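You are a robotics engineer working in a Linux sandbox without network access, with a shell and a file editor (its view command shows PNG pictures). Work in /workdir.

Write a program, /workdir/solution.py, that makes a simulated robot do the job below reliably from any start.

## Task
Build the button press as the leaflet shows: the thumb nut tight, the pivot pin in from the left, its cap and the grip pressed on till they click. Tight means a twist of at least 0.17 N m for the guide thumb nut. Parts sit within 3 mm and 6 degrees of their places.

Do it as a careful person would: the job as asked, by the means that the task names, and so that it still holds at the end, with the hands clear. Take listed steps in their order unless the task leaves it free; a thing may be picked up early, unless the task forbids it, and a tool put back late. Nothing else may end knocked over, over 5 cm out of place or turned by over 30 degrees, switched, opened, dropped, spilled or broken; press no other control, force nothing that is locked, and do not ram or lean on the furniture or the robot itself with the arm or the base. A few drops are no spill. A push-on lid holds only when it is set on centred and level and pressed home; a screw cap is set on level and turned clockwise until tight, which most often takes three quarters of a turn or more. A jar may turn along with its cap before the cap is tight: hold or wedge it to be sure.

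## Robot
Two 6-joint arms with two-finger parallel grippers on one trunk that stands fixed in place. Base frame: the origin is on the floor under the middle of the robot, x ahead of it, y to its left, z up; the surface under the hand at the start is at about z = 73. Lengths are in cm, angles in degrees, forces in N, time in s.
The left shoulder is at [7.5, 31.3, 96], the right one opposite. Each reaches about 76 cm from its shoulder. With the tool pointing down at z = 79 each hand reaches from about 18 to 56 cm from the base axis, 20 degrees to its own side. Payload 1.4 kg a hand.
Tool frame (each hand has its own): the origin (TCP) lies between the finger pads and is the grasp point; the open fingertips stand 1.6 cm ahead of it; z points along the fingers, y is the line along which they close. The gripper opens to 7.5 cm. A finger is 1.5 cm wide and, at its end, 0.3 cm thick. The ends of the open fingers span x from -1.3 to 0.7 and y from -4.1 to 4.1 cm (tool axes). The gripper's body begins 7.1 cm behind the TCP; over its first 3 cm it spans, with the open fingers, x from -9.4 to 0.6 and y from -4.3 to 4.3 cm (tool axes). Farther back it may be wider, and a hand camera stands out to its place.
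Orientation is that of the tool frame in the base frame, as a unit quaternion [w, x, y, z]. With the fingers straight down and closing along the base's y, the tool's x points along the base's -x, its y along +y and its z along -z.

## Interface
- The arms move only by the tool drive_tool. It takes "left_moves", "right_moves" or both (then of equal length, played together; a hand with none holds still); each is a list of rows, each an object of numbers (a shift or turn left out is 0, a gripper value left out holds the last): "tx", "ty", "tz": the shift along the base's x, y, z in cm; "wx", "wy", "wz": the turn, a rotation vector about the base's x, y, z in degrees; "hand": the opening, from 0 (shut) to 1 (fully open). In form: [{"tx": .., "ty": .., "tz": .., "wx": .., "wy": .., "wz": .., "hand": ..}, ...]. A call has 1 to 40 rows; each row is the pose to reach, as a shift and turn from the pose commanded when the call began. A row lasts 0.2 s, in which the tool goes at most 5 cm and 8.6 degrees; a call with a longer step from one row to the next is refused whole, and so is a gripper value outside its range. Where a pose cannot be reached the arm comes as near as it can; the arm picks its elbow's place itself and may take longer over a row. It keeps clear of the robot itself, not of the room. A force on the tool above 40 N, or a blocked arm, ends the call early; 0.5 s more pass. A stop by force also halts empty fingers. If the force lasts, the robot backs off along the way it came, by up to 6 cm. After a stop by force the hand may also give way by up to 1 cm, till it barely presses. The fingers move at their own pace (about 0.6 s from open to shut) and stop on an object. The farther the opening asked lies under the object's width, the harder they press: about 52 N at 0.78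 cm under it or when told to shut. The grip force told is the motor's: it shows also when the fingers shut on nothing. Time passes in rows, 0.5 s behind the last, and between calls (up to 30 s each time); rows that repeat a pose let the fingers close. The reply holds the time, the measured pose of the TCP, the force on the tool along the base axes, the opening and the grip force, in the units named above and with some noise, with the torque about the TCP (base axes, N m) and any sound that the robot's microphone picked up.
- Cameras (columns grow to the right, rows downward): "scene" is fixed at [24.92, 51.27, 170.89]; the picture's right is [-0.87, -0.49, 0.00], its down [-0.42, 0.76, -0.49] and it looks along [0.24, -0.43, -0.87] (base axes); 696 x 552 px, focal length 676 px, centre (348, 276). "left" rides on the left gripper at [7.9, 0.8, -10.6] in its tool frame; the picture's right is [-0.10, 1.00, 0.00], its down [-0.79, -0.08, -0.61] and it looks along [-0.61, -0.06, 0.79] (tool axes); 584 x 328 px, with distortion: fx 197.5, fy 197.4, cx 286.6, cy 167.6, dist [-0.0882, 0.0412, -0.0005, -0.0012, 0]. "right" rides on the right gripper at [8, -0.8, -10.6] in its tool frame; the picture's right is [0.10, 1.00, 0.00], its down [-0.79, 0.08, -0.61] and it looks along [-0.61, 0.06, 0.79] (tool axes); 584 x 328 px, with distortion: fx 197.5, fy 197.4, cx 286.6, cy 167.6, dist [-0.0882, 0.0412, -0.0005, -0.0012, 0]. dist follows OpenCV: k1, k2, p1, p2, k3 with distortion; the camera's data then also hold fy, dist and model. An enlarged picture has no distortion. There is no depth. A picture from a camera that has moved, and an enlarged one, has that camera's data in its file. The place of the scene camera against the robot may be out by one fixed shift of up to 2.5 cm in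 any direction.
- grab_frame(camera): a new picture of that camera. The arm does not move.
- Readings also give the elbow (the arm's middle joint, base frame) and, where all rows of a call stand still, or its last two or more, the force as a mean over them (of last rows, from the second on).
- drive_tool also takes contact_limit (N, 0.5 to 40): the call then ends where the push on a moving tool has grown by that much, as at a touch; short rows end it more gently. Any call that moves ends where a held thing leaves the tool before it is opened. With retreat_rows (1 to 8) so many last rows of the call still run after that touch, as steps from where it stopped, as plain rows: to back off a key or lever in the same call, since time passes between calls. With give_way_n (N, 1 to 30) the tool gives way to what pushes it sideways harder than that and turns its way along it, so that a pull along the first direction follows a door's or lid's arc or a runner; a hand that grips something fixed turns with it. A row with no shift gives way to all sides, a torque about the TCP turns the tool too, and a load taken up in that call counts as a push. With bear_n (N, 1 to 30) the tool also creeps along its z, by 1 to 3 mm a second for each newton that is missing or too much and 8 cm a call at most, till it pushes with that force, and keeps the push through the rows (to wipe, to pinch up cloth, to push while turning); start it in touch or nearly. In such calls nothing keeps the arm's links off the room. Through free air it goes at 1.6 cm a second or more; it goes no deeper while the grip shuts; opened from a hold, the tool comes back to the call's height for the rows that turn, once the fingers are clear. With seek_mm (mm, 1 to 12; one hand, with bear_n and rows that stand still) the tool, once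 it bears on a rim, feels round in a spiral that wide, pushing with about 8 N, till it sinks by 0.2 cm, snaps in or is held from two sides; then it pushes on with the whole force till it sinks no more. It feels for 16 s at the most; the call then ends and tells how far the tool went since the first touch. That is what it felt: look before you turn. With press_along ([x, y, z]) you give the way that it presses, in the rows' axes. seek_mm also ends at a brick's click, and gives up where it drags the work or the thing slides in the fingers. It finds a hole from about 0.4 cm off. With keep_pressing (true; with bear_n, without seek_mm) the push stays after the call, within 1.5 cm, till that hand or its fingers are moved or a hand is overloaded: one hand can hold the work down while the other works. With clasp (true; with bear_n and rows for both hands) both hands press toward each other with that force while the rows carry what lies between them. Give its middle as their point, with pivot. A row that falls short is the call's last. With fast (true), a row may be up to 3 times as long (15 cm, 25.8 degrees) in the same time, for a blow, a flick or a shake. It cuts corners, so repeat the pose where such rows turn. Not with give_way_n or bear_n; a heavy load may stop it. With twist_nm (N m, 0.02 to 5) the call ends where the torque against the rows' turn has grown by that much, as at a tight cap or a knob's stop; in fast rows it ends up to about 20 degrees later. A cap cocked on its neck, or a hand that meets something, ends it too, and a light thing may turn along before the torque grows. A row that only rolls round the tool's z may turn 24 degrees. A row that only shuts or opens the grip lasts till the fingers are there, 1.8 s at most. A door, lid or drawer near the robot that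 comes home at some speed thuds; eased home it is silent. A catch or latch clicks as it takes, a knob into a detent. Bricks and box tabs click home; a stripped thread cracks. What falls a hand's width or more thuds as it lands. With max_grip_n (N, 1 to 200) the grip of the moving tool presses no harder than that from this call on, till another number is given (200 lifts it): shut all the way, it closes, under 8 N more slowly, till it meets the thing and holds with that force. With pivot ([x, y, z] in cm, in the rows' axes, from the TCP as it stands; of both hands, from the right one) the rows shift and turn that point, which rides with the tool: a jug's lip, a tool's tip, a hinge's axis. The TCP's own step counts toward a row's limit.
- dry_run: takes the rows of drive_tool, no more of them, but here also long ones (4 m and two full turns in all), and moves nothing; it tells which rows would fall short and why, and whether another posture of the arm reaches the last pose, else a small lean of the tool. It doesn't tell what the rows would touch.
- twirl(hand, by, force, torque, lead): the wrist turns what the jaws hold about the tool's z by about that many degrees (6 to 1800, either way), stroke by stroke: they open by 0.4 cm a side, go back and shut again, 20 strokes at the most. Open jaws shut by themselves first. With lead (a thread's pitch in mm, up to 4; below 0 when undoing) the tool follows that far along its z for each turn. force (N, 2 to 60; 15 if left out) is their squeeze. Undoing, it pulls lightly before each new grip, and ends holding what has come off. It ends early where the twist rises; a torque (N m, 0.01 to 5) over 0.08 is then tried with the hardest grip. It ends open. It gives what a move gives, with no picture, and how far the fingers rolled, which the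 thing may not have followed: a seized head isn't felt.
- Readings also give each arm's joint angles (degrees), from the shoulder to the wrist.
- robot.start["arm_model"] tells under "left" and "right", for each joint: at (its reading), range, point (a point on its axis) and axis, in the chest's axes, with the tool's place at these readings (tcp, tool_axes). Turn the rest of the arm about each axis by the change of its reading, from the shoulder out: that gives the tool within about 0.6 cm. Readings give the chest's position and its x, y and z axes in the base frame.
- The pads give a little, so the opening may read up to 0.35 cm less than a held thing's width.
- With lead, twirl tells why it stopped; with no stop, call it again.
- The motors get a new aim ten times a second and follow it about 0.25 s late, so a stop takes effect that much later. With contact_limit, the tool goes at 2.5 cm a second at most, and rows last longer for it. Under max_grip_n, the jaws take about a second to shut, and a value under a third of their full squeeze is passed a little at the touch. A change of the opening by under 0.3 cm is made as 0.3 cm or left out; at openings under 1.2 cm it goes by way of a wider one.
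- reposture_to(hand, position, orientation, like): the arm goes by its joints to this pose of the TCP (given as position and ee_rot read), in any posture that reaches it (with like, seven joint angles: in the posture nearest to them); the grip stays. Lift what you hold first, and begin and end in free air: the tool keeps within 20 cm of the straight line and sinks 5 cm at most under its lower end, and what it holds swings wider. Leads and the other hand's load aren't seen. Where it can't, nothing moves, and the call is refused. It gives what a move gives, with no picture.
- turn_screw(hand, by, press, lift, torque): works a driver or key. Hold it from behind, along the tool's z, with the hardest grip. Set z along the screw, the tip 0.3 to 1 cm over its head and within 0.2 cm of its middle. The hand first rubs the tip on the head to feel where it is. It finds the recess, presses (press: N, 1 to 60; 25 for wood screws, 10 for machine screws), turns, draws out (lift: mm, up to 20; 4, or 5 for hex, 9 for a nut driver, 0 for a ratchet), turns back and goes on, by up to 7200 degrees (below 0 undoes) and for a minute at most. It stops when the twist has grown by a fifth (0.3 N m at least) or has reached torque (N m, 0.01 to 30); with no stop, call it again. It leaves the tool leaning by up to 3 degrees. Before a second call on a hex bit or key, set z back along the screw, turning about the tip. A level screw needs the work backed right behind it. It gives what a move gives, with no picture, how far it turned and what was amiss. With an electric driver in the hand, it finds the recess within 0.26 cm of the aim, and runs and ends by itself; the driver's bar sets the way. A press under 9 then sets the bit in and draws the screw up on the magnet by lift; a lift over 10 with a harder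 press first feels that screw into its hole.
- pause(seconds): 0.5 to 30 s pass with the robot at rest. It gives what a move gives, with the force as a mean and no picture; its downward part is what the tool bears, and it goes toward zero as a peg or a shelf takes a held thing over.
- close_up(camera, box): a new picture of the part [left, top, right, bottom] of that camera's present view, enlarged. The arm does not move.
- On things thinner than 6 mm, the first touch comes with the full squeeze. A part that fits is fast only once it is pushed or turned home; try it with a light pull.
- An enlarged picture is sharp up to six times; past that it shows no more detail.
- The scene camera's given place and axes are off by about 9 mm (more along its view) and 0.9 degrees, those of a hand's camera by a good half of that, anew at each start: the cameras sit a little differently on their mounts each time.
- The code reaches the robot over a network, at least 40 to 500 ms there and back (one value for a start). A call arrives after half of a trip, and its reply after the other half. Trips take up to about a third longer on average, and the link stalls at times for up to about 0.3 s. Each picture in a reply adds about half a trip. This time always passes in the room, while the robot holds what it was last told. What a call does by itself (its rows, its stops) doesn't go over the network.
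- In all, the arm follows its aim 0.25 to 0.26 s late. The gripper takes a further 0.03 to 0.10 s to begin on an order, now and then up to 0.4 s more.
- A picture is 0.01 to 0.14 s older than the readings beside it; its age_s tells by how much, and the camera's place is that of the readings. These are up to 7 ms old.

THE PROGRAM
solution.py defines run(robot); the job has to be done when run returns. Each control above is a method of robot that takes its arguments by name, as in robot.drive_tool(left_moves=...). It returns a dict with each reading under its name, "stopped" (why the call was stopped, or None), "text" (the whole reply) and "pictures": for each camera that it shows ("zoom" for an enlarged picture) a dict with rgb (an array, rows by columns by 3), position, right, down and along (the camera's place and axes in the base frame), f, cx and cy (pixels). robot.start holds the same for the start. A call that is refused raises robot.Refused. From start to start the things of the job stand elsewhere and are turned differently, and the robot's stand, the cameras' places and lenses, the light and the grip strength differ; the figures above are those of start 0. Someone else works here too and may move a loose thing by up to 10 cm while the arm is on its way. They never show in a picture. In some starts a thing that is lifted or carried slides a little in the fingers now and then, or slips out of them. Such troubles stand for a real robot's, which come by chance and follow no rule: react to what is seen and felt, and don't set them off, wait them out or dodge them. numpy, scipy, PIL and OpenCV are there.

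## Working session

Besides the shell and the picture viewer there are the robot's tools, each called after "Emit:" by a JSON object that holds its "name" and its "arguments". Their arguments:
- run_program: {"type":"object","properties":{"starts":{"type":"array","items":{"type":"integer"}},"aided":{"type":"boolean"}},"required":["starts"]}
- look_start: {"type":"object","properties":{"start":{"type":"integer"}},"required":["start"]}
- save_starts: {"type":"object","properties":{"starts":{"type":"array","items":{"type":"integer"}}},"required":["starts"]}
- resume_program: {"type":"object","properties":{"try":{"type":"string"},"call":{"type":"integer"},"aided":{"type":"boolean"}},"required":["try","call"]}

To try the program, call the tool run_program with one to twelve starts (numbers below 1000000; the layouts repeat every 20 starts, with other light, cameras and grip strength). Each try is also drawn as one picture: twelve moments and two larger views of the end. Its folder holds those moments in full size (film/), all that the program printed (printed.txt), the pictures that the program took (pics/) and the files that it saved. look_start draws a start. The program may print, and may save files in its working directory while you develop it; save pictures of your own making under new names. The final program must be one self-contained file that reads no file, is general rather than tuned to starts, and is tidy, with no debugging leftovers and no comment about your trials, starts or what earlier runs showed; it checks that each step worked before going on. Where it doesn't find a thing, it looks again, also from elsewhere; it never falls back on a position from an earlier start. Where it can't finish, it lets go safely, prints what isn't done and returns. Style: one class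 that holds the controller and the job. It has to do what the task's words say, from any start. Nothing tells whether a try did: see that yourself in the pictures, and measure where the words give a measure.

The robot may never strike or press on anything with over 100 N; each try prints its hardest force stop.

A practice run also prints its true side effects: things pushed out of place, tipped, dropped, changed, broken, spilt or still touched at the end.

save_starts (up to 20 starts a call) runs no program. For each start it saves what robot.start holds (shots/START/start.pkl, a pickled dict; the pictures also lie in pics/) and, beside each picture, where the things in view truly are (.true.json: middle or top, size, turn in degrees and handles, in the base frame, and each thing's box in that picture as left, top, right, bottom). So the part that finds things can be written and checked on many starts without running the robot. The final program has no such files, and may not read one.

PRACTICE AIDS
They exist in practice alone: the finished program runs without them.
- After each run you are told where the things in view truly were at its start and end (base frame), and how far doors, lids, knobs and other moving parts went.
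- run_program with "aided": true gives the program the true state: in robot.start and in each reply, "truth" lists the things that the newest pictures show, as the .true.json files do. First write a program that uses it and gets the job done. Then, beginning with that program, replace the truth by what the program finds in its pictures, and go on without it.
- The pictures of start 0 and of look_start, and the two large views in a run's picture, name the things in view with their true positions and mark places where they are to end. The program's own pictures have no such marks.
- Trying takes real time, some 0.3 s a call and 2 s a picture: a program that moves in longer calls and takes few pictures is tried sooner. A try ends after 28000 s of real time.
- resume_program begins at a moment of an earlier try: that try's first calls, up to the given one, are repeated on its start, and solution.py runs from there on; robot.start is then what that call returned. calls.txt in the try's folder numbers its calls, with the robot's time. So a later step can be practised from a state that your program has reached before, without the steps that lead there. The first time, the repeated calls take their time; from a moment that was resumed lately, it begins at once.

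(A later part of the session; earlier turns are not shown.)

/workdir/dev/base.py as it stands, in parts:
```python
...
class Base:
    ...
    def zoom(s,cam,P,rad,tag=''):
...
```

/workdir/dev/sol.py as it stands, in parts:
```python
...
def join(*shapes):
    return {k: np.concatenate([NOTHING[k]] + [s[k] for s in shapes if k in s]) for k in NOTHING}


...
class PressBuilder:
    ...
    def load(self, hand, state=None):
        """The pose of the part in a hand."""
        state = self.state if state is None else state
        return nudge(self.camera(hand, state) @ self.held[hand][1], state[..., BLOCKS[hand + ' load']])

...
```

```bash
cd /workdir; cat > /tmp/ends92.txt <<'E'
309: 47.3 -10.8 85.1 -85 42.9 -9.5 78.9 -56 42.8 -9.5 89.5 -100 42.7 -9.4 92.5 -154 42.8 -9.5 89.7 -74 40.9 -9.8 95.7 -84 48.4 -8.8 95.7 5 43.5 -15.7 79.8 -86 48.7 -11.8 95.7 5 31.9 -10.7 95.6 98 43.4 -16.0 80.2 153
310: 48.6 -9.1 85.1 -87 44.3 -7.6 78.9 40 44.3 -7.6 89.5 126 44.3 -7.5 92.5 125 44.3 -7.5 89.7 -165 42.3 -7.8 95.7 -87 49.8 -7.1 95.7 3 44.6 -13.9 79.8 -86 50.0 -10.0 95.7 3 33.3 -8.3 95.6 -90 44.7 -14.2 80.2 -54
311: 48.2 -10.4 85.1 -82 43.8 -9.2 78.9 -148 43.7 -9.2 89.5 -153 43.6 -9.1 92.5 71 43.7 -9.2 89.7 -84 41.8 -9.5 95.7 -82 49.2 -8.3 95.7 8 44.6 -15.5 79.8 -82 49.7 -11.3 95.7 8 32.9 -10.8 95.6 -82 44.7 -15.8 80.2 -119
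312: 46.4 -10.1 85.1 -83 41.9 -8.9 78.9 -151 41.9 -8.8 89.5 142 41.9 -8.8 92.5 -129 41.8 -8.8 89.7 49 40.0 -9.1 95.7 -84 47.4 -8.1 95.7 -173 42.6 -15.2 79.8 -83 47.8 -11.0 95.7 7 31.0 -10.1 95.6 -84 42.7 -15.4 80.2 -11
313: 47.6 -10.7 85.1 -87 43.2 -9.2 78.9 37 43.2 -9.1 89.5 120 43.1 -9.1 92.5 -76 43.1 -9.1 89.7 125 41.2 -9.3 95.7 -87 48.8 -8.8 95.7 3 43.5 -15.5 79.8 -87 48.9 -11.7 95.7 -177 32.2 -9.8 95.6 -87 43.6 -15.7 80.2 94
314: 45.5 -14.8 85.1 -82 41.0 -13.7 78.9 -78 41.0 -13.7 89.5 10 41.0 -13.7 92.5 -83 41.0 -13.7 89.7 51 39.0 -13.9 95.7 -82 46.5 -12.7 95.7 8 41.9 -19.9 79.8 -82 46.9 -15.7 95.7 8 30.1 -15.2 95.6 99 42.0 -20.2 80.2 106
315: 47.3 -14.9 85.1 -87 43.0 -13.4 78.9 10 43.0 -13.3 89.5 -127 42.9 -13.2 92.5 126 42.9 -13.3 89.7 -174 41.0 -13.4 95.7 -87 48.6 -12.9 95.7 3 43.3 -19.6 79.8 -87 48.7 -15.9 95.7 3 32.0 -13.9 95.6 -89 43.4 -19.9 80.2 56
316: 47.8 -12.9 85.1 -88 43.4 -11.3 78.9 28 43.4 -11.3 89.5 57 43.4 -11.3 92.5 -155 43.4 -11.2 89.7 -170 41.5 -11.4 95.7 -87 49.0 -11.0 95.7 2 43.6 -17.6 79.8 -87 49.1 -13.9 95.7 -178 32.5 -11.9 95.6 -87 43.7 -17.9 80.2 -151
317: 47.0 -9.6 85.1 -84 42.5 -8.3 78.9 18 42.6 -8.4 89.5 -67 42.7 -8.4 92.5 -162 42.6 -8.4 89.7 84 40.6 -8.5 95.7 -84 48.1 -7.6 95.7 -174 43.2 -14.6 79.8 -84 48.4 -10.5 95.7 6 31.6 -9.4 95.6 -84 43.3 -14.9 80.2 -82
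318: 46.7 -5.4 85.1 -84 42.4 -4.1 78.9 -108 42.3 -4.1 89.5 13 42.2 -4.1 92.5 -93 42.2 -4.0 89.7 151 40.3 -4.4 95.7 -83 47.8 -3.4 95.7 6 42.9 -10.4 79.8 -83 48.1 -6.3 95.7 6 31.4 -5.6 95.6 -107 43.0 -10.7 80.2 -90
E
python dev/ends.py /tmp/ends92.txt; python - <<'E'
import cv2,numpy as np
ims=[]
for n in range(309,319):
    im=cv2.imread(f'/workdir/runs/092_start{n}/film.png')[600:,68:572];im=cv2.resize(im,(403,320));cv2.putText(im,str(n),(5,22),0,.8,(0,255,255),2);ims.append(im)
cv2.imwrite('/tmp/a.png',np.vstack([np.hstack(ims[:5]),np.hstack(ims[5:])]))
E
cmp solution.py runs/092_start318/solution.py && echo same file as tried; grep -n "^import\|^from\|^class\|^def run" solution.py; grep -n -i "truth\|start [0-9]\|trial\|debug" solution.py
```

```text
309 mm: die 0.7 bush 1.3 spring 2.1 ram 1.3 lever 1.9 pin 0.5 guide 0.3 cap 0.8 grip 3.1 nut 1.1 | worst grip 3.1 | deg 1.0
310 mm: die 0.5 bush 0.5 spring 1.1 ram 1.1 lever 1.2 pin 1.0 guide 0.3 cap 1.3 grip 0.6 nut 0.6 | worst cap 1.3 | deg 1.0
311 mm: die 0.6 bush 0.6 spring 2.0 ram 0.6 lever 0.8 pin 1.0 guide 0.3 cap 1.2 grip 1.0 nut 0.6 | worst spring 2.0 | deg 0.0
312 mm: die 0.9 bush 0.9 spring 0.9 ram 1.8 lever 0.6 pin 0.4 guide 1.4 cap 0.4 grip 1.0 nut 0.6 | worst ram 1.8 | deg 1.0
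313 mm: die 0.9 bush 0.9 spring 1.8 ram 1.8 lever 0.7 pin 0.4 guide 0.9 cap 0.1 grip 2.1 nut 0.8 | worst grip 2.1 | deg 0.0
314 mm: die 0.4 bush 0.4 spring 0.4 ram 0.4 lever 0.8 pin 0.9 guide 0.6 cap 0.2 grip 1.3 nut 0.6 | worst grip 1.3 | deg 0.0
315 mm: die 0.6 bush 0.6 spring 1.7 ram 0.9 lever 0.9 pin 1.7 guide 0.5 cap 1.0 grip 0.5 nut 1.4 | worst spring 1.7 | deg 0.0
316 mm: die 0.9 bush 0.9 spring 0.9 ram 1.4 lever 0.6 pin 0.2 guide 1.1 cap 0.3 grip 2.2 nut 0.4 | worst grip 2.2 | deg 1.0
317 mm: die 0.9 bush 0.7 spring 1.4 ram 0.7 lever 0.7 pin 0.7 guide 0.8 cap 0.5 grip 1.6 nut 0.3 | worst grip 1.6 | deg 0.0
318 mm: die 1.1 bush 0.1 spring 0.9 ram 1.3 lever 1.1 pin 0.6 guide 0.6 cap 0.6 grip 3.9 nut 0.3 | worst grip 3.9 | deg 1.0
same file as tried
2:from collections import namedtuple
3:from contextlib import suppress
4:from itertools import product
6:import cv2
7:import numpy as np
8:from scipy.ndimage import grey_opening, minimum_filter1d
9:from scipy.spatial import ConvexHull
10:from scipy.spatial.transform import Rotation
894:class Trouble(Exception):
898:class Lost(Trouble):
919:class PressBuilder:
3077:def run(robot):
```

View /tmp/a.png

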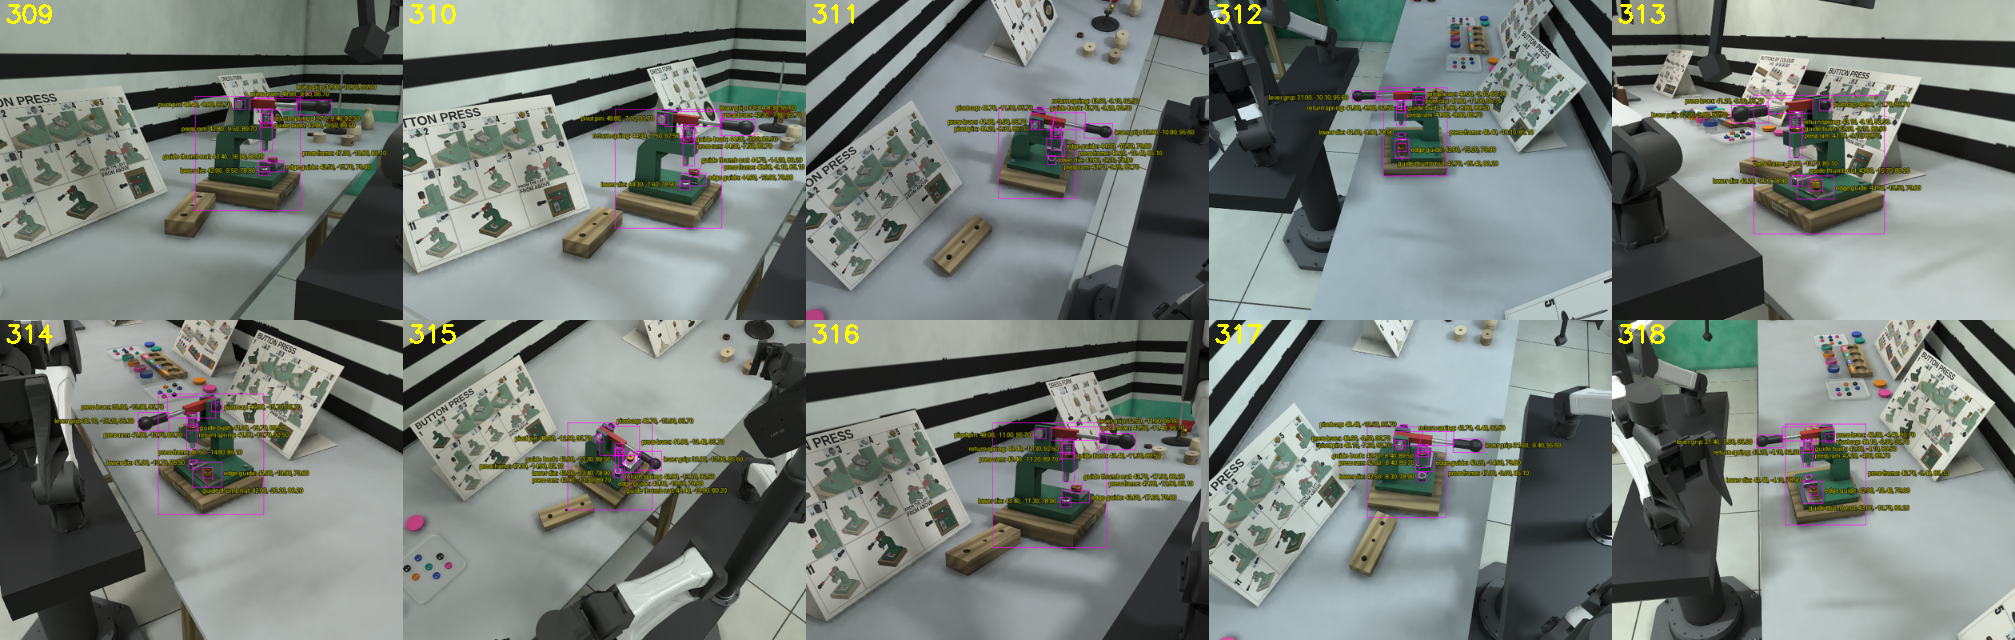

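```bash
cd /workdir; python - <<'E'
import json,glob
for n in (318,309):
    fs=sorted(glob.glob(f'runs/092_start{n}/pics/*zoom.json'),key=lambda f:int(f.split('/')[-1].split('_')[0]));print(n)
    for f in fs[-22:]:
        j=json.load(open(f));print(' ',f.split('/')[-1][:4],j['position'],j['along'],j['f'])
    print(' '.join(l.strip().replace('drive_tool','D').replace('close_up','C').replace(' s ',':') for l in open(f'runs/092_start{n}/calls.txt').readlines()[-48:]))
E
grep -n "def see_focus" -A26 src/*.py | cut -d- -f3-; grep -n "def focus_on" -A14 src/*.py | cut -d- -f3-; grep -n "def look_at_frame" -A10 src/*.py | cut -d- -f3-;  grep -n "def unsettle_focus" -A12 src/*.py | cut -d- -f3-; grep -n "^PLAY\|^FOCUS" -A4 src/*.py
```

```text
318
  1056 [22.66, -7.87, 105.17] [0.7465, 0.1897, -0.6379] 188.4
  1057 [22.66, -7.87, 105.17] [0.7465, 0.1896, -0.6379] 681.6
  1058 [22.66, -7.87, 105.17] [0.7464, 0.1895, -0.638] 527.0
  1059 [24.28, 15.65, 100.98] [0.5074, -0.8456, -0.1661] 293.8
  1060 [24.28, 15.65, 100.99] [0.5074, -0.8456, -0.1661] 1138.3
  1061 [24.28, 15.65, 100.99] [0.5073, -0.8456, -0.166] 846.9
  1069 [19.47, -12.65, 108.62] [0.8015, 0.4127, -0.4328] 197.3
  1070 [19.44, -12.63, 108.62] [0.8029, 0.4111, -0.4317] 605.3
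  1072 [28.09, -17.39, 88.48] [0.7553, 0.0908, -0.6491] 236.0
  1077 [20.95, -6.89, 109.85] [0.4141, 0.1049, -0.9042] 245.6
  1095 [33.6, -19.0, 107.19] [-0.0984, 0.8911, -0.443] 188.4
  1096 [33.58, -18.98, 107.2] [-0.0988, 0.891, -0.443] 541.2
  1100 [26.55, -6.71, 112.41] [0.0535, 0.0736, -0.9958] 247.7
  1111 [28.35, 8.15, 109.1] [0.3689, -0.7746, -0.5137] 188.4
  1112 [28.38, 8.17, 109.09] [0.3691, -0.7744, -0.5138] 188.4
  1113 [28.38, 8.17, 109.09] [0.3692, -0.7744, -0.5137] 576.3
  1115 [19.23, -2.05, 107.09] [0.913, -0.1339, -0.3854] 188.4
  1116 [19.23, -2.04, 107.09] [0.913, -0.134, -0.3855] 544.9
  1118 [35.23, -107.08, 165.25] [0.0823, 0.7656, -0.638] 2022.1
  1119 [35.23, -107.08, 165.25] [0.0823, 0.7656, -0.638] 758.3
  1121 [23.83, -18.43, 97.53] [0.7753, 0.352, -0.5243] 504.8
  1122 [23.83, -18.43, 97.53] [0.7756, 0.3524, -0.5237] 1126.9
1012 1614.1:D 1013 1614.8:D 1014 1614.9:C 1015 1617.2:D 1016 1618.0:D 1017 1618.8:D 1018 1619.5:D 1019 1620.3:D 1020 1621.3:D 1021 1624.2:D 1022 1627.2:D 1023 1630.2:D 1024 1631.0:D 1025 1631.9:D 1026 1633.5:D 1027 1635.1:D 1028 1644.2:D 1029 1645.2:D 1030 1650.1:D 1031 1656.0:D 1032 1656.1:C 1033 1656.8:C 1034 1662.7:D 1035 1671.3:D 1036 1672.3:D 1037 1672.4:C 1038 1674.7:D 1039 1675.4:D 1040 1676.2:D 1041 1678.6:D 1042 1679.3:D 1043 1680.3:D 1044 1681.8:D 1045 1683.8:D 1046 1690.3:D 1047 1690.4:C 1048 1691.5:C 1049 1692.9:C 1050 1696.2:D 1051 1696.2:C 1052 1697.2:C 1053 1702.2:D 1054 1702.2:C 1055 1703.9:C 1056 1708.6:D 1057 1708.6:C 1058 1709.5:C 1059 1714.0:D
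309
  1193 [26.73, -24.22, 108.01] [0.5459, 0.6533, -0.5246] 605.3
  1195 [27.69, -22.86, 88.13] [0.7766, 0.1195, -0.6185] 254.1
  1200 [21.92, -1.9, 105.05] [0.3828, -0.6482, -0.6582] 234.9
  1218 [19.52, -20.36, 109.26] [0.7878, 0.3068, -0.534] 224.9
  1219 [19.52, -20.36, 109.27] [0.7879, 0.307, -0.5338] 696.0
  1221 [15.46, -13.19, 102.82] [0.9422, 0.1315, -0.3082] 261.0
  1222 [15.46, -13.2, 102.81] [0.9421, 0.1314, -0.3084] 188.4
  1231 [19.03, -12.6, 109.95] [0.7667, 0.2598, -0.5871] 214.6
  1232 [19.03, -12.59, 109.95] [0.7667, 0.26, -0.587] 658.4
  1234 [21.22, -23.49, 111.37] [0.5569, 0.6678, -0.4938] 243.9
  1235 [21.22, -23.5, 111.37] [0.5569, 0.6677, -0.4939] 188.4
  1236 [21.22, -23.5, 111.36] [0.5569, 0.6677, -0.494] 745.8
  1238 [15.03, -13.41, 101.48] [0.965, 0.1311, -0.2271] 259.8
  1249 [22.73, -20.72, 109.75] [0.6923, 0.4909, -0.529] 211.5
  1250 [22.73, -20.72, 109.76] [0.6924, 0.4908, -0.5289] 650.8
  1252 [20.42, -11.54, 107.43] [0.8663, 0.0729, -0.494] 188.4
  1253 [20.41, -11.53, 107.4] [0.8672, 0.0721, -0.4927] 570.4
  1255 [5.79, 77.09, 107.61] [0.5218, -0.8178, -0.2429] 1495.4
  1256 [5.79, 77.09, 107.61] [0.5218, -0.8178, -0.2429] 672.5
  1257 [5.79, 77.09, 107.61] [0.5218, -0.8178, -0.2429] 1740.0
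  1260 [26.51, -26.09, 92.27] [0.7367, 0.5913, -0.328] 465.9
  1261 [26.52, -26.09, 92.27] [0.7366, 0.5914, -0.3279] 1068.5
1146 2040.9:D 1147 2048.5:D 1148 2053.2:D 1149 2057.7:D 1150 2057.9:C 1151 2059.3:C 1152 2063.1:D 1153 2063.3:C 1154 2064.9:C 1155 2068.2:D 1156 2069.2:D 1157 2071.8:D 1158 2072.7:D 1159 2073.9:D 1160 2075.6:D 1161 2077.3:D 1162 2081.3:D 1163 2081.6:C 1164 2082.9:C 1165 2085.4:D 1166 2085.7:C 1167 2087.1:C 1168 2088.9:C 1169 2092.9:D 1170 2093.3:C 1171 2095.8:D 1172 2096.8:D 1173 2097.7:D 1174 2098.7:D 1175 2101.2:D 1176 2102.2:D 1177 2103.4:D 1178 2105.1:D 1179 2106.9:D 1180 2109.6:D 1181 2109.9:C 1182 2111.3:C 1183 2114.0:D 1184 2114.3:C 1185 2115.7:C 1186 2120.1:D 1187 2120.4:C 1188 2122.6:C 1189 2123.0:C 1190 2128.1:D 1191 2128.3:C 1192 2129.5:C 1193 2134.2:D
src/d_core.py:267:    def see_focus(self, camera, point, radius, reach=.5):
        """Corrects the place of the part in focus; tells whether it is there, or None if the camera can't see its place."""
        name = self.focus
        part, view = PARTS[name], self.covered(self.look(camera, point, radius), name)
        guesses = self.work() @ part.seat @ pose(turn(2, [0, -1.5, 1.5, -3, 3] if name == 'lever' else [0]))
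        if len(outline(part.shape, guesses[0], view)) < 40:
            return None
        match = search(part.shape, guesses, view, reach, trust_of(*DRIFT[name]), part.hold, tries=4 + len(guesses))
        seen = match.score > .36 and match.count > 25 and self.learn_part(
            view, match, lambda state: self.work(state) @ part.seat, self.focus_kind())
        self.seated[name] = nudge(part.seat, self.state[BLOCKS['focus']])
        return seen

    def see_fingers(self, hand):
        """Corrects the hand camera's mount from a view of the fingers."""
        view = self.look(hand, apply(self.tool(hand), (0, 0, -.5)), 3.6)
        guesses = [shift(view['camera'][:3, 2] * depth) @ self.tool(hand) for depth in (0, -.6, .6)]
        match = search(finger_edges(self.gap[hand]), guesses, view, 1.2, trust_of(.5, .5, .5, .6, .6, .6), (0, 0, 0), cell=4)
        measured, floor = inverse(view['camera']) @ match.pose, np.diag([.03, .02, .03, .15, .15, .15]) ** 2
        return match.score > .6 and self.learn(lambda state: inverse(self.mount(hand, state)), measured, match.information, floor)

    # ------------------------------------------------------------ free room

    def arm_boxes(self, hand, q=None, shy=1.):
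        """Boxes around an arm; shy adds the room that the robot itself keeps around its links."""
        q = self.joints(hand) if q is None else q
        side, wide = SIDE[hand], self.gap[hand] / 2
src/d_core.py:120:    def focus_on(self, name):
        """Has the pictures correct the place of that seated part from now on, or of none."""
        self.focus, block = name, BLOCKS['focus']
        self.state[block] = self.spread[block] = self.spread[:, block] = 0
        if name:
            self.state[block] = between(PARTS[name].seat, self.seated[name])
            self.unsettle_focus(1)

    def focus_kind(self):
        return 'pinned lever' if self.focus == 'lever' and 'pin' in self.fast else self.focus

    def unsettle_focus(self, share):
        if self.focus:
            self.spread[BLOCKS['focus'], BLOCKS['focus']] += np.diag(np.multiply(DRIFT[self.focus_kind()], share) ** 2)

src/d_core.py:263:    def look_at_frame(self, hand, point, radius, reach=0.):
        """Sees the frame around a point with a hand's camera, in a wider view if need be."""
        return self.see_frame(self.look(hand, point, radius), reach) or self.see_frame(self.look(hand, point, 20), 2.)

    def see_focus(self, camera, point, radius, reach=.5):
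        """Corrects the place of the part in focus; tells whether it is there, or None if the camera can't see its place."""
        name = self.focus
        part, view = PARTS[name], self.covered(self.look(camera, point, radius), name)
        guesses = self.work() @ part.seat @ pose(turn(2, [0, -1.5, 1.5, -3, 3] if name == 'lever' else [0]))
        if len(outline(part.shape, guesses[0], view)) < 40:
            return None
src/d_core.py:131:    def unsettle_focus(self, share):
        if self.focus:
            self.spread[BLOCKS['focus'], BLOCKS['focus']] += np.diag(np.multiply(DRIFT[self.focus_kind()], share) ** 2)

    def learn(self, predict, seen, information, floor):
        """Kalman update from a pose seen by a camera; a pose that is too surprising is refused."""
        noise = np.linalg.inv(information + .01 * LOOSE) + floor
        state, steps = self.state.copy(), .01 * np.r_[np.zeros((1, len(self.state))), np.eye(len(self.state))]
        for _ in range(3):
            errors = between(seen, predict(state + steps))
            J = (errors[1:] - errors[0]).T / .01
            surprise = J @ (state - self.state) - errors[0]
            weight = np.linalg.inv(J @ self.spread @ J.T + noise)
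src/d_core.py:8:PLAY = .13
src/d_core.py-9-ARM_DOUBT = [1, 1, 1, 2.5, 2.5, 3] + [.1] * 6 + [PLAY] * 6 + [.4, .4, .4, .5, .5, .5] + [0] * 6
src/d_core.py-10-FIRST_DOUBT = np.array(ARM_DOUBT * 2 + [1.5, 1.5, 2, 1, 1, 1] + [5, 5, .2, .1, .1, 10] + [0] * 6)
src/d_core.py-11-LOOSE = trust_of(1.5, 1.5, 1.5, 4, 4, 4)
src/d_core.py-12-# Postures of a left arm that is out of the way: folded, or stretched along the aisle; and how little each is liked.
```

```bash
cd /workdir && cmp solution.py /tmp/solution_092.py && echo identical; wc -l solution.py; python -m py_compile solution.py && echo compiles; grep -nE "open\(|truth|pickle|imwrite|np\.load|np\.save" solution.py | head
```

```text
identical
3078 solution.py
compiles
```

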